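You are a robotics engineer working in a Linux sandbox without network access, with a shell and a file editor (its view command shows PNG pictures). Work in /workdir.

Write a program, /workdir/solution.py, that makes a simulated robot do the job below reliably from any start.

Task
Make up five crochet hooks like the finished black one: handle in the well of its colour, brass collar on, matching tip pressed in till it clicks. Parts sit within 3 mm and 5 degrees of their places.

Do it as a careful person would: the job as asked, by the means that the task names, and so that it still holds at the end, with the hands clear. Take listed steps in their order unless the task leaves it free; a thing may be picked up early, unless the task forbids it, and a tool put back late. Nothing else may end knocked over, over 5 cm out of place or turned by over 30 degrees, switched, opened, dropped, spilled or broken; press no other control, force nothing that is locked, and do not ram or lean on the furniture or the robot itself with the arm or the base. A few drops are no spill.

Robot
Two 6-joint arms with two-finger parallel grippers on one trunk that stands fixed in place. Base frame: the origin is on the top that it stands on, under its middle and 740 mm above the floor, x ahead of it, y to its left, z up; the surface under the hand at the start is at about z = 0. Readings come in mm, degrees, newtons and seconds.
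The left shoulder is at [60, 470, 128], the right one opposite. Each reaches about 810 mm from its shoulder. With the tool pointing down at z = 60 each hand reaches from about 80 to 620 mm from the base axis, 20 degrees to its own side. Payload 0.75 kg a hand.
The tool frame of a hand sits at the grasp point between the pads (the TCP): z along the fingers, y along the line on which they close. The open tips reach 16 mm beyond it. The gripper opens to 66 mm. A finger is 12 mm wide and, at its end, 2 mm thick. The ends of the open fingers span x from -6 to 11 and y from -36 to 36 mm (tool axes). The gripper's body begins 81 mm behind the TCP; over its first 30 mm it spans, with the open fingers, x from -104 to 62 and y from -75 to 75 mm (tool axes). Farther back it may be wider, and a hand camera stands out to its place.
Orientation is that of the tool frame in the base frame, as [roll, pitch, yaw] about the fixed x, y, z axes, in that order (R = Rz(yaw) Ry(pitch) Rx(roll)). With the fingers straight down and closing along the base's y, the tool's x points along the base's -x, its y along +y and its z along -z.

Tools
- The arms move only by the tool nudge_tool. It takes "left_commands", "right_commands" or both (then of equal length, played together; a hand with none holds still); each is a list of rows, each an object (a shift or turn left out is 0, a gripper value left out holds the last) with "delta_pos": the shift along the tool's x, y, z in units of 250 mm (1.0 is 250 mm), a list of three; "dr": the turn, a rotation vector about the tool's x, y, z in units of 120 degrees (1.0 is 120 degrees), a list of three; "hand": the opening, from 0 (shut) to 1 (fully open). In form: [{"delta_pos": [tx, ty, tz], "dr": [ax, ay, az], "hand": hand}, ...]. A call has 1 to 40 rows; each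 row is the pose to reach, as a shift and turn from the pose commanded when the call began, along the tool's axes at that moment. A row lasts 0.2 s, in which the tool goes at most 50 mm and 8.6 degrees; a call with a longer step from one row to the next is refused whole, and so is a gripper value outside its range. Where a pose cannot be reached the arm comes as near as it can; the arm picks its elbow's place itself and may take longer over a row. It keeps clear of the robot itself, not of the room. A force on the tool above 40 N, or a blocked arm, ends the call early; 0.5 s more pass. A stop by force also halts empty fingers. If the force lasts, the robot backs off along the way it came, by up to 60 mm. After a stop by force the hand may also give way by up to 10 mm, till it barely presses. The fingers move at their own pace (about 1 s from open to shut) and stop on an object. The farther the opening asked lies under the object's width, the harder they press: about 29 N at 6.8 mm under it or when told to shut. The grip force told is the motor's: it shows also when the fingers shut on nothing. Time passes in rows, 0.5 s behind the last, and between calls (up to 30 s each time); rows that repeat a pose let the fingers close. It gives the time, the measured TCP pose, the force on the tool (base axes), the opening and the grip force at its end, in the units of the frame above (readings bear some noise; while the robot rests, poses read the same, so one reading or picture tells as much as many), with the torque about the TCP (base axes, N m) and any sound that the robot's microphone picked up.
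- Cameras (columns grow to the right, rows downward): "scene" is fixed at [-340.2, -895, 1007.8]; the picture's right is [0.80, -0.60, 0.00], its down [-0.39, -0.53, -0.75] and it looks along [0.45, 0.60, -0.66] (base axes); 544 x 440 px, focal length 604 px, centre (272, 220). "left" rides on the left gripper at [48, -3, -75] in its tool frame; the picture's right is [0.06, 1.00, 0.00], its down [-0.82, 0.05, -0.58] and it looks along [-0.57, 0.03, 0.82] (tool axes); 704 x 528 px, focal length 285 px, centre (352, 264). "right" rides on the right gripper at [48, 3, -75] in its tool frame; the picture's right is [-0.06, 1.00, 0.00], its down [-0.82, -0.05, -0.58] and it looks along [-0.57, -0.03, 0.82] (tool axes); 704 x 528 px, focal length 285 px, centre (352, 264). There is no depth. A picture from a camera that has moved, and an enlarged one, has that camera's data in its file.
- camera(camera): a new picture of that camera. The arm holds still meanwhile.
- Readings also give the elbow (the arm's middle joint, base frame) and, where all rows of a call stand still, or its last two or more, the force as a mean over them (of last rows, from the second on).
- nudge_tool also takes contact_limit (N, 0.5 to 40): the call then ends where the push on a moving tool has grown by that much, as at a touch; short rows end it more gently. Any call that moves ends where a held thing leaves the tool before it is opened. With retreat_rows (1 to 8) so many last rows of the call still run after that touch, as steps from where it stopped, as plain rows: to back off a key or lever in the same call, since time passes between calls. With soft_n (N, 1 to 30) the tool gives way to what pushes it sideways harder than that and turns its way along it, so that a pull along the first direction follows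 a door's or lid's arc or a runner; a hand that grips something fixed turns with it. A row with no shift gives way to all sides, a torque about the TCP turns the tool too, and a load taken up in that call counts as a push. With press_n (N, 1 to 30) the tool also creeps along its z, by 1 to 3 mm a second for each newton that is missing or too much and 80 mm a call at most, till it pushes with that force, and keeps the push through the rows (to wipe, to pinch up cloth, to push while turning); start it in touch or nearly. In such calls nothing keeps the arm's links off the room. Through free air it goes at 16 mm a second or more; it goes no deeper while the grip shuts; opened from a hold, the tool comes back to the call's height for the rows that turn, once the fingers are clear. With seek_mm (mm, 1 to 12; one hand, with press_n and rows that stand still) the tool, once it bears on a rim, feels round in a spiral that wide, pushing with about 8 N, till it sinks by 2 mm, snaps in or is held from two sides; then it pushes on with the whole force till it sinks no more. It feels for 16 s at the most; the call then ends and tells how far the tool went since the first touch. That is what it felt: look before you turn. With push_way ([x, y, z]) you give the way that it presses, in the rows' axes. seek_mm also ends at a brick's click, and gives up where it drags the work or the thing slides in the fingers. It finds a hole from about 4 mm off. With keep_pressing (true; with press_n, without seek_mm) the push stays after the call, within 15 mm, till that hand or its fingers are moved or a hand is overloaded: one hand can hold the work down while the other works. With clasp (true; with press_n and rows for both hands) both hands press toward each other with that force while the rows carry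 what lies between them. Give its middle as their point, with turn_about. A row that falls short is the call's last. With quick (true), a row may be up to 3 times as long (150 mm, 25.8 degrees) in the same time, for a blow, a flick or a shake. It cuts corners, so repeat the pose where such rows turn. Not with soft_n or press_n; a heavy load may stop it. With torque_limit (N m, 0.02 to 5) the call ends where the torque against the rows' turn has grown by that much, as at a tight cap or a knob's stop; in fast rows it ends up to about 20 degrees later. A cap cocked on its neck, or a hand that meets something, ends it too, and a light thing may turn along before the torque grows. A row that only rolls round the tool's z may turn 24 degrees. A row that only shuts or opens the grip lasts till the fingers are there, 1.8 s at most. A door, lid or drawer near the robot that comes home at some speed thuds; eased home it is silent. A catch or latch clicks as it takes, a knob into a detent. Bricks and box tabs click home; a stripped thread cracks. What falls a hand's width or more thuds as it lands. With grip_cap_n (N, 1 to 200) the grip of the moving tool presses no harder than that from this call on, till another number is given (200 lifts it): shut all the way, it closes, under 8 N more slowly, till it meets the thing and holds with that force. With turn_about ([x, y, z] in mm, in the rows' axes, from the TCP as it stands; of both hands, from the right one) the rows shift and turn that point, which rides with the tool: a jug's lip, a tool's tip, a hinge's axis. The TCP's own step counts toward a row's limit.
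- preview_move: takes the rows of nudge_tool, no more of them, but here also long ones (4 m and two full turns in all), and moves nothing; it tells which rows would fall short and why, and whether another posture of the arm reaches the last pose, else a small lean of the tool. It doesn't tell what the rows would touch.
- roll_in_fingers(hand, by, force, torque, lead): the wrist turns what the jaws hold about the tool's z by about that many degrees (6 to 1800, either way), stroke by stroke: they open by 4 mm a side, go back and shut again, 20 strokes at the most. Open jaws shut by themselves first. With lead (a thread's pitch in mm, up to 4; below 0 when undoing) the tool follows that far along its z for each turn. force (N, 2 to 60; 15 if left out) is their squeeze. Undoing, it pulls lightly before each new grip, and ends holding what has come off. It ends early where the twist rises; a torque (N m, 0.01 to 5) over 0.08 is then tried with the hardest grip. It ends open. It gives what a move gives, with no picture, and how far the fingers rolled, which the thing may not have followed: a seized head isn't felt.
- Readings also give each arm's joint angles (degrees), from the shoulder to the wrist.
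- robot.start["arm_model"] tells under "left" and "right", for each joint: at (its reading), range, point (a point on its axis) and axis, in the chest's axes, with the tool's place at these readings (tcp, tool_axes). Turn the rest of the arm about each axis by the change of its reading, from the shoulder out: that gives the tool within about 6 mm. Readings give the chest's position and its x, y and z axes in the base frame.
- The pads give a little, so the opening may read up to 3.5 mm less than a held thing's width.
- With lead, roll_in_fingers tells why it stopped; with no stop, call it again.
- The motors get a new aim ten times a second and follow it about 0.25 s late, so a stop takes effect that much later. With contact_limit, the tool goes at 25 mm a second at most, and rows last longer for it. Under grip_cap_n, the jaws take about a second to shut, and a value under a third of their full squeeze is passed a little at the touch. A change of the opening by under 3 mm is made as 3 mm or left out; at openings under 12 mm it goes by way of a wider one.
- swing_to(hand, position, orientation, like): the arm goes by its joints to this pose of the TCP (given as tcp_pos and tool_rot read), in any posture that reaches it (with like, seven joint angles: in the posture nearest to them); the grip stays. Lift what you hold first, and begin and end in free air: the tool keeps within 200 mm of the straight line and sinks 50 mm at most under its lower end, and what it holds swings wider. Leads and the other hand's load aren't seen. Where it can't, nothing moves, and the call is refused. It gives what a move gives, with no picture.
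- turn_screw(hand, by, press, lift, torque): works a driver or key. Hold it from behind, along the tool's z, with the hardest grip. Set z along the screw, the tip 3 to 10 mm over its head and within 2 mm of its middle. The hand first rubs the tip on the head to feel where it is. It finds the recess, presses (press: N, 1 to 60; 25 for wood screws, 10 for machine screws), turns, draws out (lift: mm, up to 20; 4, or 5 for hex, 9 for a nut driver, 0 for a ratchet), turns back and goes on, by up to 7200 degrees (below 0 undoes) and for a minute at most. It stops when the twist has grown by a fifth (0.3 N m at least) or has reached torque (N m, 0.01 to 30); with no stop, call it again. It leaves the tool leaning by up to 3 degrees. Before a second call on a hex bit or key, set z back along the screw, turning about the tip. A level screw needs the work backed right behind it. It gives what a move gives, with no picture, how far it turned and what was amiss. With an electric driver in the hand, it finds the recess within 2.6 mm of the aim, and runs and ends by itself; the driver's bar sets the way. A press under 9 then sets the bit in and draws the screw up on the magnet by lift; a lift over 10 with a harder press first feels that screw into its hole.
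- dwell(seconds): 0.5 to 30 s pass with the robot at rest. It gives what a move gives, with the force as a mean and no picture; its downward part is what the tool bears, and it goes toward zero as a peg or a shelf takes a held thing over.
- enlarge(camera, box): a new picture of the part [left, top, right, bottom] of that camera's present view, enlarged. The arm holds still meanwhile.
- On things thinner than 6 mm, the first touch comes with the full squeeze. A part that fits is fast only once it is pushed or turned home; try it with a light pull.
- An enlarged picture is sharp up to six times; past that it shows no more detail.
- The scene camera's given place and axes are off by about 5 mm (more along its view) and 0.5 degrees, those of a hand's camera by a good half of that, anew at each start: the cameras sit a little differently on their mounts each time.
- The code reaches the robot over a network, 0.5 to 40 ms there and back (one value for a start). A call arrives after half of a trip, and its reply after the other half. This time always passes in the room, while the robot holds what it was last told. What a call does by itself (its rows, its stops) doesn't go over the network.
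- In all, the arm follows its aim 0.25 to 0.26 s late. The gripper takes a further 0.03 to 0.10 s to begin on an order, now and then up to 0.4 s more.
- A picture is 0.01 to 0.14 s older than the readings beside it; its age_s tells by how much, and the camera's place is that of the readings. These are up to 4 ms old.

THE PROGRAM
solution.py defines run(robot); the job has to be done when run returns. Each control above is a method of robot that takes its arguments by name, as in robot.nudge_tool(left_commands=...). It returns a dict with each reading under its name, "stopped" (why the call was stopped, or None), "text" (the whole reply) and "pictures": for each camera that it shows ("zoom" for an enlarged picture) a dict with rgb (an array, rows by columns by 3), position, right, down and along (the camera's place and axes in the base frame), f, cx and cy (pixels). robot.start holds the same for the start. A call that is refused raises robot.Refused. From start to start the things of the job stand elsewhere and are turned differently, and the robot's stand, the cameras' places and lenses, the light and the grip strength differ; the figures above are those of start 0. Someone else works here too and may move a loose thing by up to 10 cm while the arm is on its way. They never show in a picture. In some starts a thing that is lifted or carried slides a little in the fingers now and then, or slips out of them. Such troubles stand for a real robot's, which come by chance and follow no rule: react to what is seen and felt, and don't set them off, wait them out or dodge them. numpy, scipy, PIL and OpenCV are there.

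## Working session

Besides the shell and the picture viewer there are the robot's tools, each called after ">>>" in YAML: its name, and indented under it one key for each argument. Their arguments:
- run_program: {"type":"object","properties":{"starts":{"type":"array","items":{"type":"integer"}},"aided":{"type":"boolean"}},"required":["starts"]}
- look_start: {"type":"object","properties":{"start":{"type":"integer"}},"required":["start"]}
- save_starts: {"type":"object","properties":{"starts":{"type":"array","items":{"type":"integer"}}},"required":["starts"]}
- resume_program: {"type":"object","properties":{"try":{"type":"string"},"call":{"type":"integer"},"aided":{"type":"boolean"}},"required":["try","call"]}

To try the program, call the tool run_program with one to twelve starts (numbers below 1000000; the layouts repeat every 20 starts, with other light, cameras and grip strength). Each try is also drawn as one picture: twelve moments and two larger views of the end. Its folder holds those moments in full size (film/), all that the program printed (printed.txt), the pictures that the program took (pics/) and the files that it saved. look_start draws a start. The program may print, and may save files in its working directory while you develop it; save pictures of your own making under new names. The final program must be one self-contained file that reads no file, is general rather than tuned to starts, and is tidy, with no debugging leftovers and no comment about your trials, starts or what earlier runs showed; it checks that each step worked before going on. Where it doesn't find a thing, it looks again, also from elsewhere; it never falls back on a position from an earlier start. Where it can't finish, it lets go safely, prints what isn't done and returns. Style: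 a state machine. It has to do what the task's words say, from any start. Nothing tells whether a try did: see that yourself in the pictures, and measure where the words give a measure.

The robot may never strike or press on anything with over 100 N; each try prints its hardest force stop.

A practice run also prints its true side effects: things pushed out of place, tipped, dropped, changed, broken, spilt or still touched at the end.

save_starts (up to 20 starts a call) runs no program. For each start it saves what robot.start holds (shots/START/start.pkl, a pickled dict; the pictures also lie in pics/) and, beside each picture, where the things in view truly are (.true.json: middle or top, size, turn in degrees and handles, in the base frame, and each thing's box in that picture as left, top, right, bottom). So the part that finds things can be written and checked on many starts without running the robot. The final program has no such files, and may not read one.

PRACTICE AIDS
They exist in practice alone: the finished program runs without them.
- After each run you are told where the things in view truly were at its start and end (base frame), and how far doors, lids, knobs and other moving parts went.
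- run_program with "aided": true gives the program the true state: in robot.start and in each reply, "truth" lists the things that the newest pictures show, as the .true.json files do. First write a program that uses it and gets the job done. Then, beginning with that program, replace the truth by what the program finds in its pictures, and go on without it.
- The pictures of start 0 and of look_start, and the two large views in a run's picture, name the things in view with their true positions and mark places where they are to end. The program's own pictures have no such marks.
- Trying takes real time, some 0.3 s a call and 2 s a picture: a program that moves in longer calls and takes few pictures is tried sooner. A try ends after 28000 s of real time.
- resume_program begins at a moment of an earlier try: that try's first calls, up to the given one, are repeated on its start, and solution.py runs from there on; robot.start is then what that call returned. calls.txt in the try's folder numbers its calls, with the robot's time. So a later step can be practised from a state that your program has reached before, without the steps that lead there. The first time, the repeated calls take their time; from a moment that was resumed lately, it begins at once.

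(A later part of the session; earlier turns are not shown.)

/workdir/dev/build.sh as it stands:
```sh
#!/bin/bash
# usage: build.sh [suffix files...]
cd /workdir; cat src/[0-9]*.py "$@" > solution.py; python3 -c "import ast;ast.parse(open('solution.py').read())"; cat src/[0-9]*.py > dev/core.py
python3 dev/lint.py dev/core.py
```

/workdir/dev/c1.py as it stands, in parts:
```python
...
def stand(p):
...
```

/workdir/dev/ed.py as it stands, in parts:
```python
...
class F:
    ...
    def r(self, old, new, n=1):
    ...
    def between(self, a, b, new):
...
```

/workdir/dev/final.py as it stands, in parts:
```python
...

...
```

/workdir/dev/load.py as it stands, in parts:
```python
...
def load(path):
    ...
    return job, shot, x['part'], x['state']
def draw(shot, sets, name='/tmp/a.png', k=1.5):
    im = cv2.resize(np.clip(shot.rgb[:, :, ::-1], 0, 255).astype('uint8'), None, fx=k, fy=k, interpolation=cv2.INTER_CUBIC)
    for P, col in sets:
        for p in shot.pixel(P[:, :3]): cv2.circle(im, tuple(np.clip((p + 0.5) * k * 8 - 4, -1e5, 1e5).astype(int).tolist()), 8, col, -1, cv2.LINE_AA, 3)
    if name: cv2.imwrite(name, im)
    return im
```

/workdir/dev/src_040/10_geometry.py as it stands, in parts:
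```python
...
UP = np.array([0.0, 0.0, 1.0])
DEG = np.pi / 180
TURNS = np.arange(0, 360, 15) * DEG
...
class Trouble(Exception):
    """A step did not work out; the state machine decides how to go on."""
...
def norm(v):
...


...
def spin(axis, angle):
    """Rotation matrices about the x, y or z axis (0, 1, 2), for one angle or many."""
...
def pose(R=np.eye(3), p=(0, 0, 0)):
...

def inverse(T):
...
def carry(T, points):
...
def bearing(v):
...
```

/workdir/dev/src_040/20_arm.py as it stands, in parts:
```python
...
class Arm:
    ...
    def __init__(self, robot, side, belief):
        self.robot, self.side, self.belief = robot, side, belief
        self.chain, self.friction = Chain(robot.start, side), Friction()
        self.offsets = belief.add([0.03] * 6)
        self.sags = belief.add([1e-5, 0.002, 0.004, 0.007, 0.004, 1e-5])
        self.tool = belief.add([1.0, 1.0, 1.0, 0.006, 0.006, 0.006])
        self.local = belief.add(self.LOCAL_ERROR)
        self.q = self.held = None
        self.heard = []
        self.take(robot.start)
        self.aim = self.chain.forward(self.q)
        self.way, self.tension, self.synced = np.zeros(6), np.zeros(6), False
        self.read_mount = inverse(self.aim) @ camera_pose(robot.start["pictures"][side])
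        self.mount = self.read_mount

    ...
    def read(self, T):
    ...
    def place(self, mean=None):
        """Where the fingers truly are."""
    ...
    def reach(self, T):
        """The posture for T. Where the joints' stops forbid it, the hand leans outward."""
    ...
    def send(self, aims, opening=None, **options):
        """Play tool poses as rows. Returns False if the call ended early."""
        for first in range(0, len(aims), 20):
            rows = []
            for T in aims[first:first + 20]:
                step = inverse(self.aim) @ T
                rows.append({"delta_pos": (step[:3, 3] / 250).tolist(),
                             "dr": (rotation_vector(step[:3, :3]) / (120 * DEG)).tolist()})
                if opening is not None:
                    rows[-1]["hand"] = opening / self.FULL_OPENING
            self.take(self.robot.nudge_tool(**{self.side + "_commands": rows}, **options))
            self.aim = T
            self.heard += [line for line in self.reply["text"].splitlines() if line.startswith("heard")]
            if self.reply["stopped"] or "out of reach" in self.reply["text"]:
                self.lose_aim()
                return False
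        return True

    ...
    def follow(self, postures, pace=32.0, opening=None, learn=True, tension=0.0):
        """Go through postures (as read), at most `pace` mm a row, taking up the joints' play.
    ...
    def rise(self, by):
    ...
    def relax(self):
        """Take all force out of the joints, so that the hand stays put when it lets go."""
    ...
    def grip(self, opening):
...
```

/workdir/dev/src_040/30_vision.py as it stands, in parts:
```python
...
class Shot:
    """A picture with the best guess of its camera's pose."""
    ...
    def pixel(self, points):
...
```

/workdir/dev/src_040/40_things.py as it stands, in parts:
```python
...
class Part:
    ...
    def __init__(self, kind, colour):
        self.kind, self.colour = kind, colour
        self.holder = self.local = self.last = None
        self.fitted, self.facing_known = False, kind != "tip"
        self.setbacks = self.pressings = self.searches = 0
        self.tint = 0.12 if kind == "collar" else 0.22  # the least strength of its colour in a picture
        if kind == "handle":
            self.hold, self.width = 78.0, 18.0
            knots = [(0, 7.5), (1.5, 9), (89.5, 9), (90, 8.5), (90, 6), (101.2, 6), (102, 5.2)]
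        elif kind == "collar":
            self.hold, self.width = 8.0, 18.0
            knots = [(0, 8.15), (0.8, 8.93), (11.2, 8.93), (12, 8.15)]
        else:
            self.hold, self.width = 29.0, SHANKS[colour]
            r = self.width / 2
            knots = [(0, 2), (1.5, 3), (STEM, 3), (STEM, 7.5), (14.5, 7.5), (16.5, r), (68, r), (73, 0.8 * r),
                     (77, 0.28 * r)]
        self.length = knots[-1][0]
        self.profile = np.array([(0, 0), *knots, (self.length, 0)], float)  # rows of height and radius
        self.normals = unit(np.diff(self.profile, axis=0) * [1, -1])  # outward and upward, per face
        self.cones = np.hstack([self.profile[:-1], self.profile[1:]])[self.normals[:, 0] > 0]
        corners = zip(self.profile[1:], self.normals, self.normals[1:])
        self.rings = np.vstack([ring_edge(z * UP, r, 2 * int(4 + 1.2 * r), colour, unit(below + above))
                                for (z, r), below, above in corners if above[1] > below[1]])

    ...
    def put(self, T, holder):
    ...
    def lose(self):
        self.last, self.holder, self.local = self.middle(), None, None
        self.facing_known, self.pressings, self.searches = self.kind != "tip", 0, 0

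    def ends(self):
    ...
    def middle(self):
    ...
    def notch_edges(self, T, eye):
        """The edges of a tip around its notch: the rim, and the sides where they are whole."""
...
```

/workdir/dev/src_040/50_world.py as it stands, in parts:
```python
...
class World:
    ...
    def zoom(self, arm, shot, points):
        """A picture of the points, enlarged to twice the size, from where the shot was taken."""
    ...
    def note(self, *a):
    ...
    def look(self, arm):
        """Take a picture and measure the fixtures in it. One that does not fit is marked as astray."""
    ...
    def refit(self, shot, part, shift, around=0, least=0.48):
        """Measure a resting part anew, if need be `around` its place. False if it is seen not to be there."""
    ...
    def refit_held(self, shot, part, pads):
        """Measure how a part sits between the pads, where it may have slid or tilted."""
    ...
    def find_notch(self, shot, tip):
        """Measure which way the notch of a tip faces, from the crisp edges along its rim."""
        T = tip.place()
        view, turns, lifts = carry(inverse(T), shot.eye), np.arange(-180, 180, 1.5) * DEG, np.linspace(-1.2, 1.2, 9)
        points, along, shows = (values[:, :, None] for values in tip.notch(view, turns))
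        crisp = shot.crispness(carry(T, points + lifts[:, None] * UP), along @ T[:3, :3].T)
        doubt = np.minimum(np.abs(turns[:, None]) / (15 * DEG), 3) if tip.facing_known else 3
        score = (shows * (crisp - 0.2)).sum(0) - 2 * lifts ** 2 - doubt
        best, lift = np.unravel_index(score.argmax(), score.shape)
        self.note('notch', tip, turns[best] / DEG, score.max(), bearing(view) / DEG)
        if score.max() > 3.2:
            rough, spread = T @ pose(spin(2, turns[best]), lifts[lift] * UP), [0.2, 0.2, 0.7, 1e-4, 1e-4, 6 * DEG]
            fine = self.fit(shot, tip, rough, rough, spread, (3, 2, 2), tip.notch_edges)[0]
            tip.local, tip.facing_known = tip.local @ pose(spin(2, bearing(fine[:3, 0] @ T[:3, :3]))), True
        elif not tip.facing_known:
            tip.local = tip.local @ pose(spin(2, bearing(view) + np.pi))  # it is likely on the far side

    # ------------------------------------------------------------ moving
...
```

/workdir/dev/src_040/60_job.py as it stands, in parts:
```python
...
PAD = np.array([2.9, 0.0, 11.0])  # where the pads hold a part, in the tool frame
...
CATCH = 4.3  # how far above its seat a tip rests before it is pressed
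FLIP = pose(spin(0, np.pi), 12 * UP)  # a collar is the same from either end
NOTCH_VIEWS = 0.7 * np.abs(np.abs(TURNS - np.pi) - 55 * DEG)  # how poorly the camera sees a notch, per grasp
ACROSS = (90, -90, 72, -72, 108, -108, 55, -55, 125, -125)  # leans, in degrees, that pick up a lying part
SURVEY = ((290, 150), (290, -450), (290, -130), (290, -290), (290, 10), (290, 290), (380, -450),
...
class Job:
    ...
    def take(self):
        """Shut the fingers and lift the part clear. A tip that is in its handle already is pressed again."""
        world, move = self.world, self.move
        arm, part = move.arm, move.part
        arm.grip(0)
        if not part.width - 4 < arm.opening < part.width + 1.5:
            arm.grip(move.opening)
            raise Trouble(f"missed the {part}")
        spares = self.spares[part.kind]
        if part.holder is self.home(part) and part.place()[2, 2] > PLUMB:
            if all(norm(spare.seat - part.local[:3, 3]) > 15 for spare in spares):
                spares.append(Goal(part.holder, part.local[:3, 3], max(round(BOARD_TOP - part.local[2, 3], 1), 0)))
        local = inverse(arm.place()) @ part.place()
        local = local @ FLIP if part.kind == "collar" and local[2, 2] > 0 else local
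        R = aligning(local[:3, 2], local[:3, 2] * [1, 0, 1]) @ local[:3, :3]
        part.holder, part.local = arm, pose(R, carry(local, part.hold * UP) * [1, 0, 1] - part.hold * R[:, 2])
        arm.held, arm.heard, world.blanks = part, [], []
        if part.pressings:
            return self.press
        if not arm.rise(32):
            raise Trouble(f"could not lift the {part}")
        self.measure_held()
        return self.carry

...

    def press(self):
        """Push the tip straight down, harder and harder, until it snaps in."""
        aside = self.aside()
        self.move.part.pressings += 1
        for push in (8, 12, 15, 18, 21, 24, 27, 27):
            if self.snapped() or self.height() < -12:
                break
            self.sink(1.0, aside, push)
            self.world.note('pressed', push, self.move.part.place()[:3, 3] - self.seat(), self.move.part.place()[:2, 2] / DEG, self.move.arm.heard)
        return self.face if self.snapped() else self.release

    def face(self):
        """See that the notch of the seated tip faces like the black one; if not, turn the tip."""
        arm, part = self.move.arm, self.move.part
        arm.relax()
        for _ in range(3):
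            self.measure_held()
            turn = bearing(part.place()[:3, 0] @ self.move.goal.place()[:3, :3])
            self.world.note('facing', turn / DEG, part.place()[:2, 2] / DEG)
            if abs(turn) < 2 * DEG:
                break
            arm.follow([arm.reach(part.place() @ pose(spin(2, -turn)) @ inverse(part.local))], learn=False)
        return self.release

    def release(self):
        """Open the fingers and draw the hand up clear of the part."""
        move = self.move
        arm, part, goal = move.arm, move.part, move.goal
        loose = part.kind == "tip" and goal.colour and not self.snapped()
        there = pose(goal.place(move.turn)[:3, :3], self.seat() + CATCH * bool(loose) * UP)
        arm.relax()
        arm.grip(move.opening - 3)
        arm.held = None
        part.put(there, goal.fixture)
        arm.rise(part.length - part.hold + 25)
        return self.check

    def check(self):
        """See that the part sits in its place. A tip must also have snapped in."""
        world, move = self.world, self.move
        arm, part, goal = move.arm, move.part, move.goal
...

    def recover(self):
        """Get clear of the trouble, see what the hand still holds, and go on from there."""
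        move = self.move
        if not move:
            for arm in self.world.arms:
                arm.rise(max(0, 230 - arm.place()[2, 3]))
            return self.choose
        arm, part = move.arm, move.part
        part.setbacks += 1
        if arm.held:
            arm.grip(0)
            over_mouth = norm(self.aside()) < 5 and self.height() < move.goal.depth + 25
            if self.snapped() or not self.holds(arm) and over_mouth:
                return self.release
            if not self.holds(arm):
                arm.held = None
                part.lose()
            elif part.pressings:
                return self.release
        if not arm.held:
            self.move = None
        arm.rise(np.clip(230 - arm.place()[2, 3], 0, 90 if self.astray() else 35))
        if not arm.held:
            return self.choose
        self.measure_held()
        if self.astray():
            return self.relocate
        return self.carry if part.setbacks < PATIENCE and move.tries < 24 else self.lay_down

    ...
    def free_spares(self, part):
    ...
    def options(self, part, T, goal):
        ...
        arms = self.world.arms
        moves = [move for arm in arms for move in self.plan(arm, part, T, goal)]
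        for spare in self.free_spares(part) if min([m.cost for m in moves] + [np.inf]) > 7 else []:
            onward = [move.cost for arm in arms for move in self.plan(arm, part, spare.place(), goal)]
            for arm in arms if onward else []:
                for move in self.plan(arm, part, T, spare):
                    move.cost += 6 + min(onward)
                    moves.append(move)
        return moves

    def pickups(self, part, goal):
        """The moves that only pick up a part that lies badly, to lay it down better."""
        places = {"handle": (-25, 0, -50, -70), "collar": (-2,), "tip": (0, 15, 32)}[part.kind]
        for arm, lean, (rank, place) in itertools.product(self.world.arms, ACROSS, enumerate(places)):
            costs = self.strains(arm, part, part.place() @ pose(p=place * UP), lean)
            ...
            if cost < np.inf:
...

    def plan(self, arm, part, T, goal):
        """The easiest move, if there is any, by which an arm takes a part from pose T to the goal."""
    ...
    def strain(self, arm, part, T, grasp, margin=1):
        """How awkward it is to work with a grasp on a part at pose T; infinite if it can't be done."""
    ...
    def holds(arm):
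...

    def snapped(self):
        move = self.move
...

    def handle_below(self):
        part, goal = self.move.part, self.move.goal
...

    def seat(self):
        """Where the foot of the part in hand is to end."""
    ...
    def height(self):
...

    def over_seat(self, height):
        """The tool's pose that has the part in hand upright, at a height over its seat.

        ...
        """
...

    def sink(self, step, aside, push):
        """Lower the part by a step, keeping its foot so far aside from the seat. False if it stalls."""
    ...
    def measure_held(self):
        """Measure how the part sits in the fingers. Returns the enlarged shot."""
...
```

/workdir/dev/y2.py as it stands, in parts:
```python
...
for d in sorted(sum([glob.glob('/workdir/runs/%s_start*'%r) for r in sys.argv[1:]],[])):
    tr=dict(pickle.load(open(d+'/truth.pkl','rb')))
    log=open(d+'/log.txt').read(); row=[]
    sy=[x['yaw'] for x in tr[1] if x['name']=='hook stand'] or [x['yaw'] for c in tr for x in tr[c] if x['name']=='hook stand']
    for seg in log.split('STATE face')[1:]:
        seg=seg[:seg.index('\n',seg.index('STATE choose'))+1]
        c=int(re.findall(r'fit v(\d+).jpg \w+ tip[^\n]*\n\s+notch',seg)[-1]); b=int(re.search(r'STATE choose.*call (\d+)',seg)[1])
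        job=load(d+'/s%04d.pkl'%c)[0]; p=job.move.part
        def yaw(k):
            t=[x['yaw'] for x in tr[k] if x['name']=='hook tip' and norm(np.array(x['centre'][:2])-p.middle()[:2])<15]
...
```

```bash
cd /workdir/dev; grep -n "heard\|snapped" ../src/*.py weak.py dbg.py | cut -c1-170; cat > e_tmp.py <<'EOF'
from ed import *
with F('20') as f:
    f.r('''        self.heard = []
''','')
    f.r('''            self.heard += [line for line in self.reply["text"].splitlines() if line.startswith("heard")]
''','''            if self.held:
                self.held.heard += [line for line in self.reply["text"].splitlines() if line.startswith("heard")]
''')
with F('40') as f:
    f.r('''        self.fitted, self.facing_known = False, kind != "tip"
''','''        self.fitted, self.facing_known, self.heard = False, kind != "tip", []
''')
    f.r('''        self.facing_known, self.pressings, self.searches = self.kind != "tip", 0, 0
''','''        self.facing_known, self.heard, self.pressings, self.searches = self.kind != "tip", [], 0, 0

    def snapped(self):
        return self.kind == "tip" and any("snap" in sound or "click" in sound for sound in self.heard)
''')
with F('50') as f:
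    f.r('''        elif not tip.facing_known:
            tip.local = tip.local @ pose(spin(2, bearing(view) + np.pi))  # it is likely on the far side
''','''        elif not tip.facing_known or abs(bearing(view)) < 148 * DEG:  # it has to be on the far side
            tip.local, tip.facing_known = tip.local @ pose(spin(2, bearing(view) + np.pi)), False
''')
with F('60') as f:
    f.r('''NOTCH_VIEWS = 0.7 * np.abs(np.abs(TURNS - np.pi) - 55 * DEG)  # how poorly the camera sees a notch, per grasp
''','''NOTCH_VIEWS = np.interp(np.abs(TURNS / DEG - 180), (0, 55, 120, 150), (0.7, 0, 0.8, 4))  # per grasp; low is clear
''')
    f.r('''        arm.held, arm.heard, world.blanks = part, [], []
''','''        arm.held, world.blanks = part, []
''')
    f.r('''A tip that is in its handle already is pressed again.''','''A tip that is in its handle already stays there.''')
    f.between('    def press(self):','    def recover(self):','''    def press(self):
        """Push the tip straight down, harder and harder, until it snaps in."""
        part, aside = self.move.part, self.aside()
        part.pressings += 1
        for push in (8, 12, 15, 18, 21, 24, 27, 27):
            if part.snapped() or self.height() < -12:
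                break
            self.sink(1.0, aside, push)
            self.world.note('pressed', push, part.place()[:3, 3] - self.seat(), part.place()[:2, 2] / DEG, part.heard)
        return self.face if part.snapped() else self.release

    def face(self):
        """See that the notch of the seated tip faces like the black one; if not, turn the tip."""
        arm, part, goal = self.move.arm, self.move.part, self.move.goal
        arm.relax()
        self.measure_held()
        for _ in range(4):
            self.world.note('facing', self.facing() / DEG, part.place()[:2, 2] / DEG)
            if abs(self.facing()) < 1.5 * DEG or not part.facing_known:
                break
            if self.strain(arm, part, goal.place(), inverse(part.local), 0) == np.inf:
                break
            arm.follow([arm.reach(part.place() @ pose(spin(2, -self.facing())) @ inverse(part.local))], learn=False)
            self.measure_held()
        return self.release

    def release(self):
        """Open the fingers and draw the hand up clear of the part."""
        move = self.move
        arm, part, goal = move.arm, move.part, move.goal
        loose = part.kind == "tip" and goal.colour and not part.snapped()
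        there = pose(goal.place(self.facing())[:3, :3], self.seat() + CATCH * bool(loose) * UP)
        arm.relax()
        arm.grip(move.opening - 3)
        arm.held = None
        part.put(there, goal.fixture)
        arm.rise(part.length - part.hold + 25)
        return self.check

    def check(self):
        """See that the part sits in its place. A tip must also have snapped in and face like the black one."""
        world, move = self.world, self.move
        arm, part, goal = move.arm, move.part, move.goal
        shot = world.zoom(arm, world.look(arm), part.ends())
        least = 0.36 if part.kind == "collar" else 0.48
        if not world.refit(shot, part, 1.0 if goal.depth else 3.0, least=least) and not part.snapped():
            part.lose()
            raise Trouble(f"the {part} is not in its place")
        if not goal.colour:
            part.setbacks += 1
            return self.choose
        askew = not part.facing_known or abs(self.facing()) > 3.5 * DEG
        if part.kind == "tip" and (askew or not part.snapped()):
            flaw = "does not face like the black one" if part.snapped() else "was not heard to snap in"
            if part.pressings < 3:
                raise Trouble(f"the {part} {flaw}")
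            print(f"not done: the {part} {flaw}")
        self.hooks[goal.colour][part.kind], part.fitted = part, True
        return self.choose

''')
    f.r('''if self.snapped() or not self.holds(arm)''','''if part.snapped() or not self.holds(arm)''')
    f.between('    def snapped(self):','    def handle_below','')
    f.r('''    def over_seat(self, height):''','''    def facing(self):
        """How far the part is turned about its axis from the way its goal faces."""
        return bearing(self.move.part.place()[:3, 0] @ self.move.goal.place()[:3, :3])

    def over_seat(self, height):''')
    f.r('''        moves = [move for arm in arms for move in self.plan(arm, part, T, goal)]
        for spare in self.free_spares(part) if min([m.cost for m in moves] + [np.inf]) > 7 else []:
''','''        moves = [move for arm in arms for move in self.plan(arm, part, T, goal)]
        if part.pressings or any(move.cost <= 7 for move in moves):
            return moves
        for spare in self.free_spares(part):
''')
    f.r('''        places = {"handle": (-25, 0, -50, -70), "collar": (-2,), "tip": (0, 15, 32)}[part.kind]
''','''        places = {"handle": (-25, 0, -50, -70), "collar": (-2,), "tip": () if part.pressings else (0, 15, 32)}[part.kind]
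''')
EOF
python3 e_tmp.py; cd ..; python3 dev/final.py; dev/build.sh dev/dbg.py; cat dev/weak.py
```

```text
../src/20_arm.py:122:        self.heard = []
../src/20_arm.py:187:            self.heard += [line for line in self.reply["text"].splitlines() if line.startswith("heard")]
../src/60_job.py:184:        arm.held, arm.heard, world.blanks = part, [], []
../src/60_job.py:270:            if self.snapped() or self.height() < -12:
../src/60_job.py:273:            self.world.note('pressed', push, self.move.part.place()[:3, 3] - self.seat(), self.move.part.place()[:2, 2] / DEG, self.move.arm.heard)
../src/60_job.py:274:        return self.face if self.snapped() else self.release
../src/60_job.py:293:        loose = part.kind == "tip" and goal.colour and not self.snapped()
../src/60_job.py:303:        """See that the part sits in its place. A tip must also have snapped in."""
../src/60_job.py:308:        if not world.refit(shot, part, 1.0 if goal.depth else 3.0, least=least) and not self.snapped():
../src/60_job.py:311:        if goal.colour and part.kind == "tip" and not self.snapped():
../src/60_job.py:313:                raise Trouble(f"the {part} has not snapped in")
../src/60_job.py:314:            print(f"no snap was heard from the {part}")
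../src/60_job.py:333:            if self.snapped() or not self.holds(arm) and over_mouth:
../src/60_job.py:543:    def snapped(self):
../src/60_job.py:545:        return move.part.kind == "tip" and any("snap" in sound or "click" in sound for sound in move.arm.heard)
dbg.py:34:    L('    mv', self.side[0], 't', rep['time'], 'n', len(aims), 'at', self.place()[:3, 3], 'lag', (self.q - self.chain.solve(self.aim)) / DEG, 'F', np.array(rep
1770 lines; long: [1589]
unused local edges {'eye'}

# ---- dev: the first pressing of each tip is too weak
_sink0 = Job.sink
def _weak(self, step, aside, push):
    if self.move.part.kind == 'tip' and self.move.part.pressings <= 1 and self.height() < 6.5: return False
    return _sink0(self, step, aside, push)
Job.sink = _weak
```

```bash
cd /workdir/dev; cat > e_tmp.py <<'EOF'
from ed import *
with F('60') as f:
    f.r('''        places = {"handle": (-25, 0, -50, -70), "collar": (-2,), "tip": () if part.pressings else (0, 15, 32)}[part.kind]
        for arm, lean, (rank, place) in itertools.product(self.world.arms, ACROSS, enumerate(places)):
''','''        places = () if part.pressings else HOLDS[part.kind]
        for arm, lean, (rank, place) in itertools.product(self.world.arms, ACROSS, enumerate(places)):
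''')
    f.r('''SURVEY = (''','''HOLDS = {"handle": (-25, 0, -50, -70), "collar": (-2,), "tip": (0, 15, 32)}  # where, from its usual hold
SURVEY = (''')
EOF
python3 e_tmp.py; cd ..; python3 dev/final.py; dev/build.sh dev/dbg.py
```

```text
1771 lines; long: []
unused local edges {'eye'}
```

>>> run_program:
  starts: [4008,4012,4013,4015]
  aided: true

```text
start 4008: the program ran to its end; ended at 996 s after 763 calls; force stops 0; side effects: none; picture: runs/041_start4008/film.png
truly, at the start (base frame, mm): hook stand middle [330.0, -154.0, 20.0], turned 165.0 degrees; hook handle middle [367.0, 193.0, 57.0], turned -102.0 degrees; brass collar middle [270.0, -313.0, 25.0], turned -93.0 degrees; hook handle middle [286.0, 241.0, 57.0], turned -102.0 degrees; brass collar middle [268.0, -361.0, 25.0], turned -93.0 degrees; hook handle middle [261.0, 124.0, 57.0], turned -102.0 degrees; brass collar middle [265.0, -409.0, 25.0], turned -93.0 degrees; hook handle middle [355.0, 134.0, 57.0], turned -102.0 degrees; brass collar middle [263.0, -456.0, 25.0], turned -93.0 degrees; hook handle middle [273.0, 182.0, 57.0], turned -102.0 degrees; brass collar middle [260.0, -504.0, 25.0], turned -93.0 degrees; hook tip middle [330.0, -412.0, 46.0], turned -93.0 degrees; hook tip middle [383.0, -450.0, 46.0], turned -93.0 degrees; hook tip middle [326.0, -482.0, 46.0], turned -93.0 degrees; hook tip middle [334.0, -342.0, 46.0], turned -93.0 degrees; hook tip middle [387.0, -380.0, 46.0], turned -93.0 degrees
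truly, at the end (base frame, mm): hook stand middle [330.0, -154.0, 20.0], turned 165.0 degrees; hook handle middle [444.0, -196.0, 62.0], turned -145.0 degrees; brass collar middle [304.0, -160.0, 107.0], turned -80.0 degrees; hook handle middle [397.0, -184.0, 62.0], turned -115.0 degrees; brass collar middle [397.0, -184.0, 107.0], turned -56.0 degrees; hook handle middle [351.0, -172.0, 62.0], turned -94.0 degrees; brass collar middle [443.0, -196.0, 107.0], turned -52.0 degrees; hook handle middle [304.0, -160.0, 62.0], turned 103.0 degrees; brass collar middle [257.0, -148.0, 107.0], turned -64.0 degrees; hook handle middle [257.0, -148.0, 62.0], turned -29.0 degrees; brass collar middle [351.0, -172.0, 107.0], turned -17.0 degrees; hook tip middle [444.0, -196.0, 140.0], turned 166.0 degrees; hook tip middle [397.0, -184.0, 140.0], turned 163.0 degrees; hook tip middle [351.0, -171.0, 140.0], turned 165.0 degrees; hook tip middle [304.0, -160.0, 140.0], turned 169.0 degrees; hook tip middle [257.0, -148.0, 140.0], turned 168.0 degrees
line_up: the blue tip has moved in the fingers

start 4012: the program ran to its end; ended at 841 s after 627 calls; force stops 0; side effects: none; picture: runs/041_start4012/film.png
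truly, at the start (base frame, mm): hook stand middle [317.0, -115.0, 20.0], turned -95.0 degrees; hook handle middle [360.0, 190.0, 57.0], turned -96.0 degrees; brass collar middle [275.0, -318.0, 25.0], turned -90.0 degrees; hook handle middle [273.0, 229.0, 57.0], turned -96.0 degrees; brass collar middle [275.0, -366.0, 25.0], turned -90.0 degrees; hook handle middle [261.0, 109.0, 57.0], turned -96.0 degrees; brass collar middle [274.0, -414.0, 25.0], turned -90.0 degrees; hook handle middle [354.0, 130.0, 57.0], turned -96.0 degrees; brass collar middle [274.0, -462.0, 25.0], turned -90.0 degrees; hook handle middle [267.0, 169.0, 57.0], turned -96.0 degrees; brass collar middle [274.0, -510.0, 25.0], turned -90.0 degrees; hook tip middle [339.0, -415.0, 46.0], turned -90.0 degrees; hook tip middle [394.0, -450.0, 46.0], turned -90.0 degrees; hook tip middle [339.0, -485.0, 46.0], turned -90.0 degrees; hook tip middle [340.0, -345.0, 46.0], turned -90.0 degrees; hook tip middle [395.0, -380.0, 46.0], turned -90.0 degrees
truly, at the end (base frame, mm): hook stand middle [317.0, -115.0, 20.0], turned -95.0 degrees; hook handle middle [339.0, 3.0, 62.0], turned -88.0 degrees; brass collar middle [326.0, -140.0, 107.0], turned -104.0 degrees; hook handle middle [335.0, -44.0, 62.0], turned -102.0 degrees; brass collar middle [339.0, 3.0, 107.0], turned -120.0 degrees; hook handle middle [331.0, -92.0, 62.0], turned -151.0 degrees; brass collar middle [331.0, -92.0, 107.0], turned -104.0 degrees; hook handle middle [327.0, -140.0, 62.0], turned -155.0 degrees; brass collar middle [322.0, -188.0, 107.0], turned -54.0 degrees; hook handle middle [323.0, -188.0, 62.0], turned 131.0 degrees; brass collar middle [335.0, -44.0, 107.0], turned -55.0 degrees; hook tip middle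 [339.0, 4.0, 140.0], turned -95.0 degrees; hook tip middle [335.0, -44.0, 140.0], turned -95.0 degrees; hook tip middle [331.0, -92.0, 140.0], turned -95.0 degrees; hook tip middle [327.0, -139.0, 140.0], turned -96.0 degrees; hook tip middle [323.0, -188.0, 140.0], turned -95.0 degrees

start 4013: the program ran to its end; ended at 1272 s after 1001 calls; force stops 0; side effects: none; picture: runs/041_start4013/film.png
truly, at the start (base frame, mm): hook stand middle [270.0, -129.0, 20.0], turned -128.0 degrees; hook handle middle [394.0, 206.0, 57.0], turned -91.0 degrees; brass collar middle [263.0, -335.0, 25.0], turned -86.0 degrees; hook handle middle [304.0, 238.0, 57.0], turned -91.0 degrees; brass collar middle [267.0, -383.0, 25.0], turned -86.0 degrees; hook handle middle [302.0, 118.0, 57.0], turned -91.0 degrees; brass collar middle [270.0, -431.0, 25.0], turned -86.0 degrees; hook handle middle [393.0, 146.0, 57.0], turned -91.0 degrees; brass collar middle [274.0, -479.0, 25.0], turned -86.0 degrees; hook handle middle [303.0, 178.0, 57.0], turned -91.0 degrees; brass collar middle [278.0, -527.0, 25.0], turned -86.0 degrees; hook tip middle [335.0, -426.0, 46.0], turned -86.0 degrees; hook tip middle [393.0, -457.0, 46.0], turned -86.0 degrees; hook tip middle [341.0, -496.0, 46.0], turned -86.0 degrees; hook tip middle [330.0, -356.0, 46.0], turned -86.0 degrees; hook tip middle [387.0, -387.0, 46.0], turned -86.0 degrees
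truly, at the end (base frame, mm): hook stand middle [270.0, -128.0, 20.0], turned -128.0 degrees; hook handle middle [354.0, -42.0, 62.0], turned -114.0 degrees; brass collar middle [324.0, -80.0, 107.0], turned -154.0 degrees; hook handle middle [325.0, -79.0, 62.0], turned -159.0 degrees; brass collar middle [354.0, -42.0, 107.0], turned -15.0 degrees; hook handle middle [264.0, -155.0, 62.0], turned -141.0 degrees; hook handle middle [235.0, -192.0, 62.0], turned 24.0 degrees; brass collar middle [234.0, -192.0, 107.0], turned 16.0 degrees; hook tip middle [354.0, -42.0, 140.0], turned -130.0 degrees; hook tip middle [325.0, -79.0, 140.0], turned -129.0 degrees; hook tip middle [294.0, -117.0, 140.0], turned -128.0 degrees; hook tip middle [235.0, -192.0, 140.0], turned -129.0 degrees; hook tip board middle [325.0, -427.0, 10.0], turned -86.0 degrees; finished crochet hook middle [205.0, -230.0, 95.0], turned -128.0 degrees; handle board middle [348.0, 177.0, 10.0], turned -91.0 degrees
insert: the purple handle is stuck on its way in
enter: the brass collar does not go in
enter: the brass collar does not go in

start 4015: the program ran to its end; ended at 775 s after 609 calls; force stops 0; side effects: none; picture: runs/041_start4015/film.png
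truly, at the start (base frame, mm): hook stand middle [293.0, -60.0, 20.0], turned 2.0 degrees; hook handle middle [385.0, 202.0, 57.0], turned -95.0 degrees; brass collar middle [268.0, -314.0, 25.0], turned -90.0 degrees; hook handle middle [298.0, 239.0, 57.0], turned -95.0 degrees; brass collar middle [268.0, -362.0, 25.0], turned -90.0 degrees; hook handle middle [288.0, 119.0, 57.0], turned -95.0 degrees; brass collar middle [267.0, -410.0, 25.0], turned -90.0 degrees; hook handle middle [380.0, 142.0, 57.0], turned -95.0 degrees; brass collar middle [267.0, -458.0, 25.0], turned -90.0 degrees; hook handle middle [293.0, 179.0, 57.0], turned -95.0 degrees; brass collar middle [267.0, -506.0, 25.0], turned -90.0 degrees; hook tip middle [332.0, -410.0, 46.0], turned -90.0 degrees; hook tip middle [387.0, -446.0, 46.0], turned -90.0 degrees; hook tip middle [332.0, -480.0, 46.0], turned -90.0 degrees; hook tip middle [333.0, -340.0, 46.0], turned -90.0 degrees; hook tip middle [388.0, -376.0, 46.0], turned -90.0 degrees
truly, at the end (base frame, mm): hook stand middle [293.0, -60.0, 20.0], turned 2.0 degrees; hook handle middle [173.0, -51.0, 62.0], turned -141.0 degrees; brass collar middle [268.0, -49.0, 107.0], turned -36.0 degrees; hook handle middle [220.0, -50.0, 62.0], turned -111.0 degrees; brass collar middle [220.0, -50.0, 107.0], turned -35.0 degrees; hook handle middle [268.0, -49.0, 62.0], turned -94.0 degrees; brass collar middle [317.0, -47.0, 107.0], turned -35.0 degrees; hook handle middle [317.0, -47.0, 62.0], turned -126.0 degrees; brass collar middle [365.0, -46.0, 107.0], turned -41.0 degrees; hook handle middle [365.0, -46.0, 62.0], turned -77.0 degrees; brass collar middle [173.0, -51.0, 107.0], turned 10.0 degrees; hook tip middle [173.0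, -51.0, 140.0], turned 2.0 degrees; hook tip middle [220.0, -50.0, 140.0], turned 2.0 degrees; hook tip middle [268.0, -49.0, 140.0], turned 3.0 degrees; hook tip middle [317.0, -48.0, 140.0], turned 2.0 degrees; hook tip middle [365.0, -46.0, 140.0], turned 2.0 degrees
```

```bash
cd /workdir/dev; python3 y2.py 041; grep -n "notch\|facing" ../runs/041_start4008/log.txt | head -24 | cut -c1-120; cat > y3.py <<'EOF'
from load import *
import re
d='/workdir/runs/041_start4008/'
tr=dict(pickle.load(open(d+'truth.pkl','rb'))); log=open(d+'log.txt').read()
ims=[]
cs=[int(re.findall(r'fit v(\d+).jpg \w+ tip[^\n]*\n\s+notch',seg[:seg.index('STATE release')])[-1]) for seg in log.split('STATE face')[1:]][:2]
for c in cs:
    job,shot,part,st=load(d+'s%04d.pkl'%c); arm=part.holder
    job.world.refit_held(shot,part,arm.place()@pose(p=PAD)); job.world.find_notch(shot,part)
    T=part.place(); t=[x for x in tr[c] if x['name']=='hook tip' and norm(np.array(x['centre'][:2])-part.middle()[:2])<15]
    print(c,st,bearing(T[:3,0])/DEG,[x['yaw'] for x in t], 'eye',carry(inverse(T),shot.eye),'stand',bearing(job.world.stand.place()[:3,0])/DEG, T[:3,2])
    p=shot.pixel(carry(T,[58*UP]))[0]
    x0,y0=int(p[0]-50),int(p[1]-90); k=5
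    for turn in (None,0,t[0]['yaw']-bearing(T[:3,0])/DEG):
        sets=[] if turn is None else [(part.notch_edges(T@pose(spin(2,turn*DEG)),shot.eye),(0,255,0))]
        sh=Shot(dict(rgb=255*(shot.rgb/255)**0.6,f=shot.focal,cx=shot.centre[0]+.5,cy=shot.centre[1]+.5),shot.T)
        ims.append(draw(sh,sets,None,k)[y0*k:(y0+170)*k,x0*k:(x0+100)*k])
cv2.imwrite('/tmp/a.png',np.vstack([np.hstack(ims[:3]),np.hstack(ims[3:])]))
EOF
python3 y3.py
```

```text
4008 p e40 m-2.56/-1.49 true+3 end+3 | b e40 m-2.69/0.35 true+4 end+4 | g e-54 m2.43/-1.9/0.81 true+0 end+0 | y e-55 m2.93/-1.35 true-2 end-2 | r e-68 m-0.06 true+2 end+1
4012 p e-49 m0.87 true+0 end+0 | b e-64 m-0.2 true-1 end-1 | g e-65 m0.41 true+0 end+0 | y e-48 m3.05/-2.4/0.74 true+0 end+0 | r e-16 m2.48/1.27 true+0 end+0
4013 p e-50 m1.43 true-1 end-1 | b e-50 m0.86 true-1 end-1 | g e-63 m0.89 true+0 end+0 | y e-66 m0.95 true-1 end-1 | r e-33 m-1.49 true-2 end-2
4015 p e-124 m0.99 true+0 end+0 | b e-63 m0.83 true+0 end+0 | g e-61 m0.8 true+1 end+1 | y e-62 m1.18 true+0 end+0 | r e-62 m0.83 true+0 end+0
916:   notch purple tip 1.5 9.53 38.19
926:   notch purple tip -1.5 11.17 38.27
933:   notch purple tip 0.0 10.59 37.45
969:   notch purple tip -4.5 9.58 37.43
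972:   facing -2.56 [0.99 0.99]
976:   notch purple tip -4.5 8.03 40.0
979:   facing -1.49 [1.54 1.46]
1008:   notch blue tip 0.0 9.16 37.98
1017:   notch blue tip -1.5 10.33 35.92
1024:   notch blue tip 1.5 8.4 37.72
1033:   notch blue tip -4.5 9.48 32.58
1042:   notch blue tip 0.0 10.44 37.08
1049:   notch blue tip 0.0 11.69 37.38
1080:   notch blue tip -6.0 8.64 37.69
1083:   facing -2.69 [0.87 1.16]
1087:   notch blue tip -4.5 5.66 40.29
1090:   facing 0.35 [1.13 1.21]
1118:   notch green tip 0.0 10.12 -53.13
1127:   notch green tip -3.0 8.7 -53.18
1135:   notch green tip -1.5 10.76 -53.33
1173:   notch green tip 1.5 8.49 -52.32
1176:   facing 2.43 [1.73 0.43]
1180:   notch green tip -1.5 9.75 -55.69
1183:   facing -1.9 [1.64 0.47]
553 face 163.53923161996602 [168.0] eye [ 30.38  26.71 107.22] stand 165.02832938343587 [0.03 0.03 1.  ]
608 face 165.41824332564053 [169.0] eye [ 30.86  26.07 108.6 ] stand 165.06520336440022 [0.02 0.02 1.  ]
```

View /tmp/a.png

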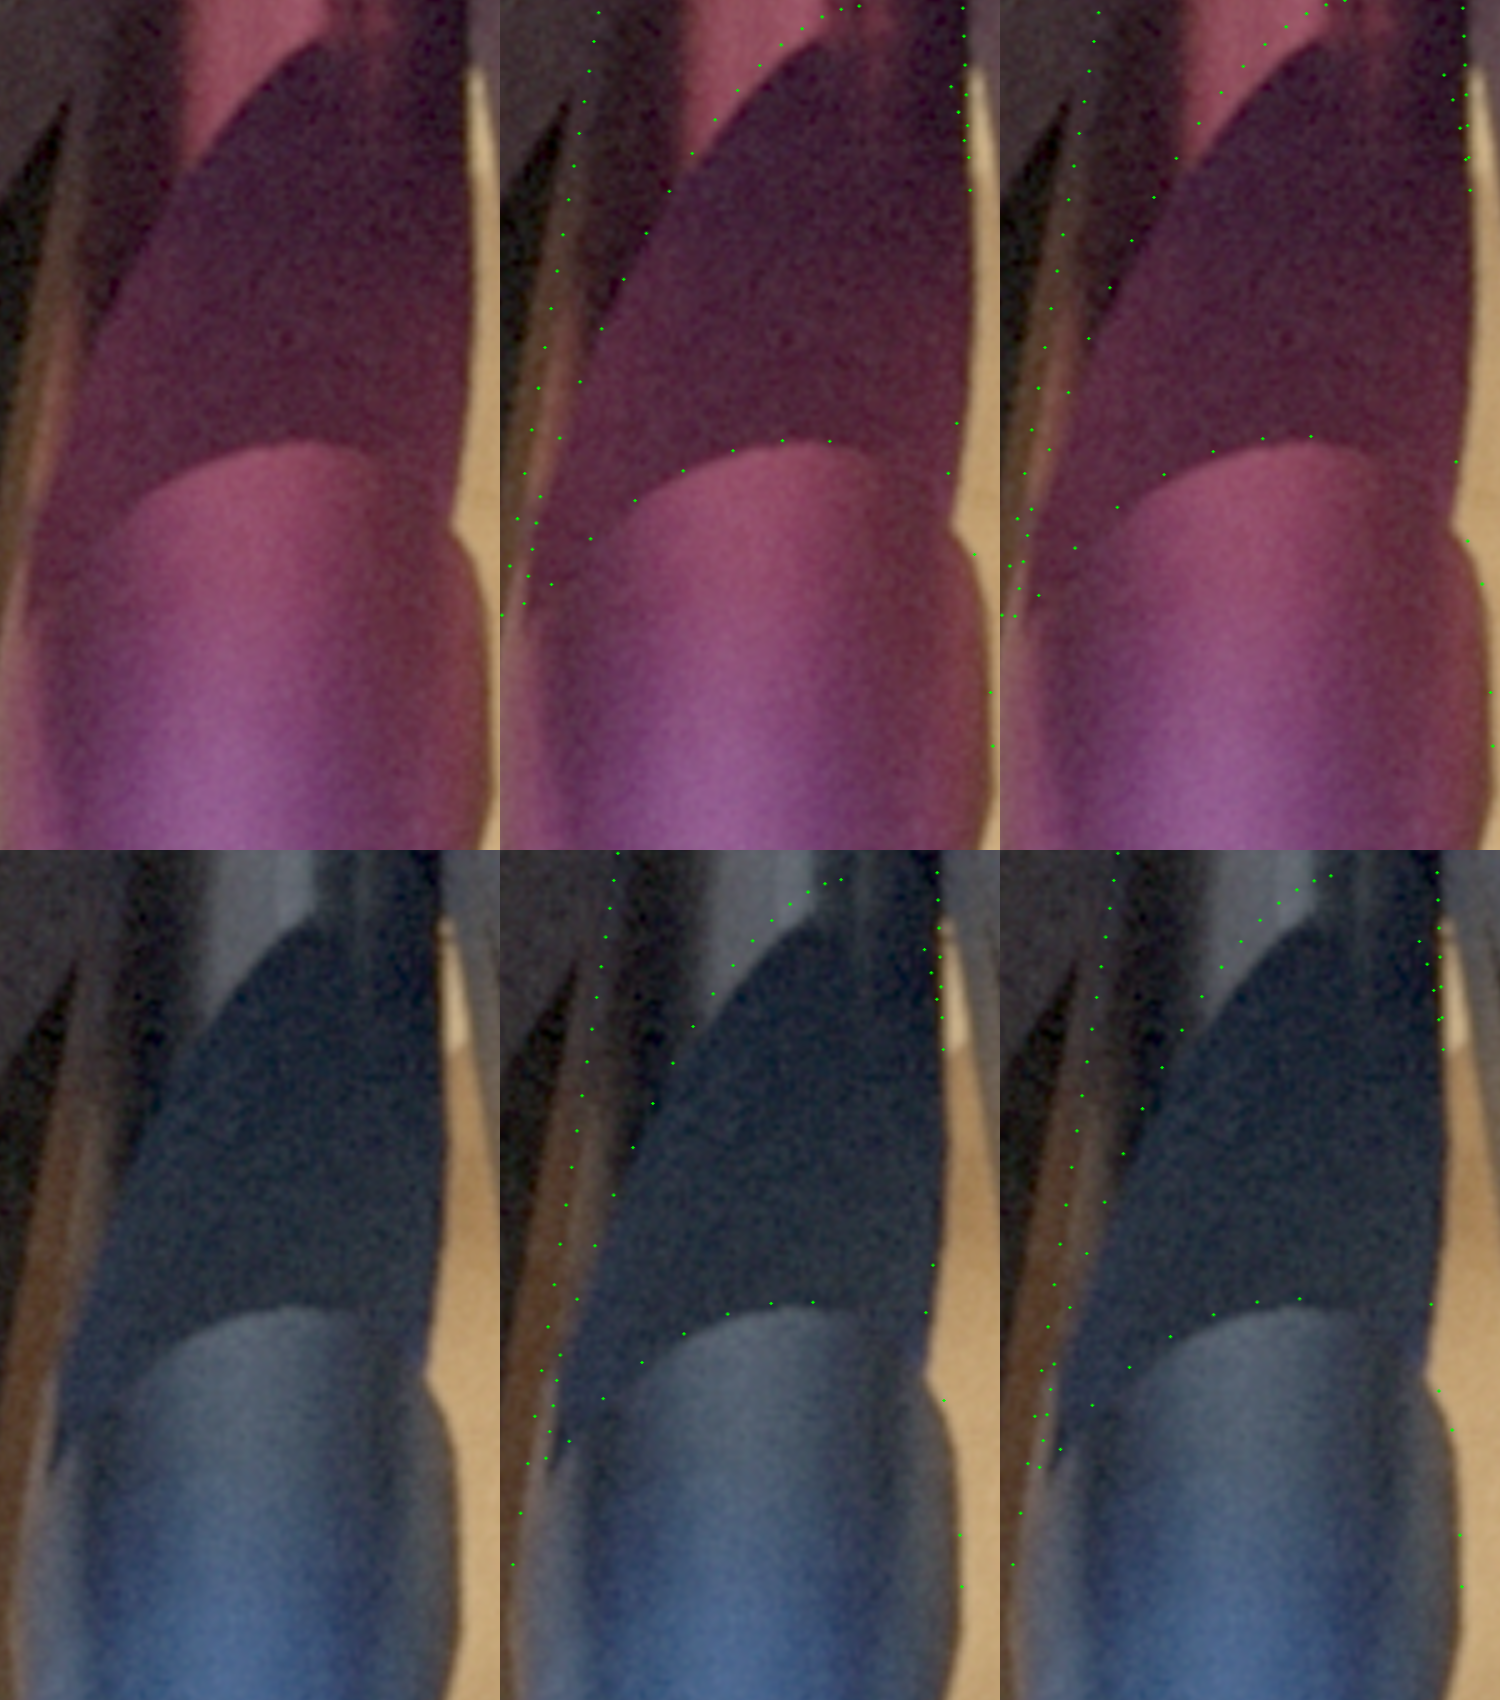

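```bash
cd /workdir/dev; sed -n 905,1095p ../runs/041_start4008/log.txt | grep "fit v.*tip\|held\|STATE \(face\|take\|line\|press\)" | cut -c1-150
```

```text
   fit v0517.jpg purple tip share 0.98 45 bias -0.12 [-0.04  0.13 -0.24] [ 0.43  0.2  -0.  ]
   fit v0520.jpg purple tip share 0.92 38 bias -0.12 [ 0.   -0.19 -0.45] [-0.3  -0.23 -0.  ]
   STATE take ('right', 'purple tip') call 522
   fit v0526.jpg purple tip share 0.93 28 bias -0.02 [-2.21 -0.23  0.65] [ 0.26  0.61 -0.01]
   fit v0526.jpg purple tip share 0.79 61 bias 0.16 [0.26 0.26 0.35] [-0.    0.   -1.95]
   held purple tip [ 1.32 -0.22 10.08] [-0.02  0.   -1.  ]
   STATE line_up ('right', 'purple tip') call 528
   fit v0530.jpg purple tip share 1.0 27 bias -0.03 [-0.18 -0.11 -0.74] [ 0.07 -1.59  0.  ]
   fit v0530.jpg purple tip share 0.85 61 bias 0.03 [0.16 0.11 0.49] [-0.   -0.    2.21]
   held purple tip [ 1.16 -0.32  9.29] [ 0.01  0.01 -1.  ]
   fit v0533.jpg purple tip share 0.96 24 bias 0.03 [0.04 0.02 0.04] [-0.08  0.12 -0.  ]
   fit v0533.jpg purple tip share 0.85 61 bias 0.02 [0.21 0.15 0.23] [-0.   -0.   -0.52]
   held purple tip [ 1.2  -0.31  9.34] [ 0.01  0.   -1.  ]
   STATE press ('right', 'purple tip') call 544
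   STATE face ('right', 'purple tip') call 547
   fit v0550.jpg purple tip share 1.0 19 bias 0.01 [ 1.05 -0.09 -0.13] [-0.26  1.15  0.01]
   fit v0550.jpg purple tip share 0.84 62 bias 0.01 [0.11 0.01 0.2 ] [-0.   -0.    2.04]
   held purple tip [ 2.22 -0.4   9.24] [-0.01 -0.   -1.  ]
   fit v0553.jpg purple tip share 1.0 20 bias 0.06 [ 0.63 -0.02 -0.04] [ 0.03  0.71 -0.  ]
   fit v0553.jpg purple tip share 0.66 61 bias -0.2 [ 0.02 -0.12  0.07] [-0.   -0.    3.19]
   held purple tip [ 2.83 -0.42  9.2 ] [-0.03  0.   -1.  ]
   fit v0558.jpg purple tip share 0.82 22 bias -0.2 [ 0.25 -0.34 -0.11] [-0.47 -0.59 -0.  ]
   fit v0562.jpg blue tip share 0.93 42 bias -0.08 [-0.66  0.07 -0.08] [0.79 0.61 0.  ]
   fit v0565.jpg blue tip share 0.95 44 bias -0.16 [ 0.12  0.3  -0.23] [ 0.64  0.7  -0.  ]
   fit v0568.jpg blue tip share 0.95 43 bias -0.08 [-0.03 -0.36 -0.41] [-0.29 -0.03  0.  ]
   STATE take ('right', 'blue tip') call 570
   fit v0574.jpg blue tip share 0.96 26 bias -0.02 [-2.71 -0.22  1.41] [ 0.16  0.85 -0.  ]
   fit v0574.jpg blue tip share 0.78 63 bias -0.04 [0.1  0.05 0.31] [0.   0.   1.71]
   held blue tip [ 0.32 -0.22 11.4 ] [-0.02  0.   -1.  ]
   STATE line_up ('right', 'blue tip') call 576
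   fit v0578.jpg blue tip share 1.0 26 bias 0.07 [-0.13 -0.1  -0.78] [ 0.09 -1.68  0.01]
   fit v0578.jpg blue tip share 0.8 61 bias 0.0 [0.24 0.19 0.41] [-0.   -0.   -0.37]
   held blue tip [ 0.18 -0.33 10.54] [ 0.01  0.   -1.  ]
   fit v0581.jpg blue tip share 0.95 22 bias -0.01 [-0.44  0.02  0.81] [-0.2   0.82 -0.  ]
   fit v0581.jpg blue tip share 0.67 63 bias -0.01 [0.22 0.11 0.44] [-0.    0.    3.56]
   held blue tip [-0.27 -0.31 11.39] [-0.01  0.   -1.  ]
   fit v0585.jpg blue tip share 1.0 27 bias 0.07 [ 0.55 -0.08 -0.98] [ 0.19 -1.01  0.01]
   fit v0585.jpg blue tip share 0.84 61 bias 0.09 [0.22 0.13 0.26] [-0.   -0.   -0.13]
   held blue tip [ 0.28 -0.39 10.36] [ 0.01  0.   -1.  ]
   STATE line_up ('right', 'blue tip') call 586
   fit v0588.jpg blue tip share 1.0 25 bias -0.07 [-0.04  0.05  0.07] [-0.11  0.06 -0.  ]
   fit v0588.jpg blue tip share 0.82 61 bias 0.02 [0.23 0.15 0.16] [-0.    0.   -0.35]
   held blue tip [ 0.24 -0.34 10.43] [ 0.01  0.   -1.  ]
   fit v0591.jpg blue tip share 1.0 20 bias 0.05 [-0.12  0.04  0.39] [-0.14  0.51 -0.  ]
   fit v0591.jpg blue tip share 0.87 61 bias 0.1 [0.35 0.3  0.52] [-0.    0.   -0.33]
   held blue tip [ 0.12 -0.3  10.84] [-0. -0. -1.]
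   STATE press ('right', 'blue tip') call 599
   STATE face ('right', 'blue tip') call 602
   fit v0605.jpg blue tip share 1.0 17 bias 0.04 [ 1.77 -0.12 -0.57] [0.14 0.73 0.01]
   fit v0605.jpg blue tip share 0.71 62 bias -0.07 [ 0.09 -0.03  0.24] [-0.   -0.    3.43]
   held blue tip [ 1.88 -0.41 10.31] [-0.01  0.   -1.  ]
   fit v0608.jpg blue tip share 1.0 17 bias 0.05 [ 0.36  0.03 -0.06] [-0.02  0.35 -0.  ]
   fit v0608.jpg blue tip share 0.61 62 bias -0.31 [ 0.01 -0.14  0.15] [-0.   -0.    4.59]
   held blue tip [ 2.24 -0.38 10.26] [-0.02  0.   -1.  ]
```

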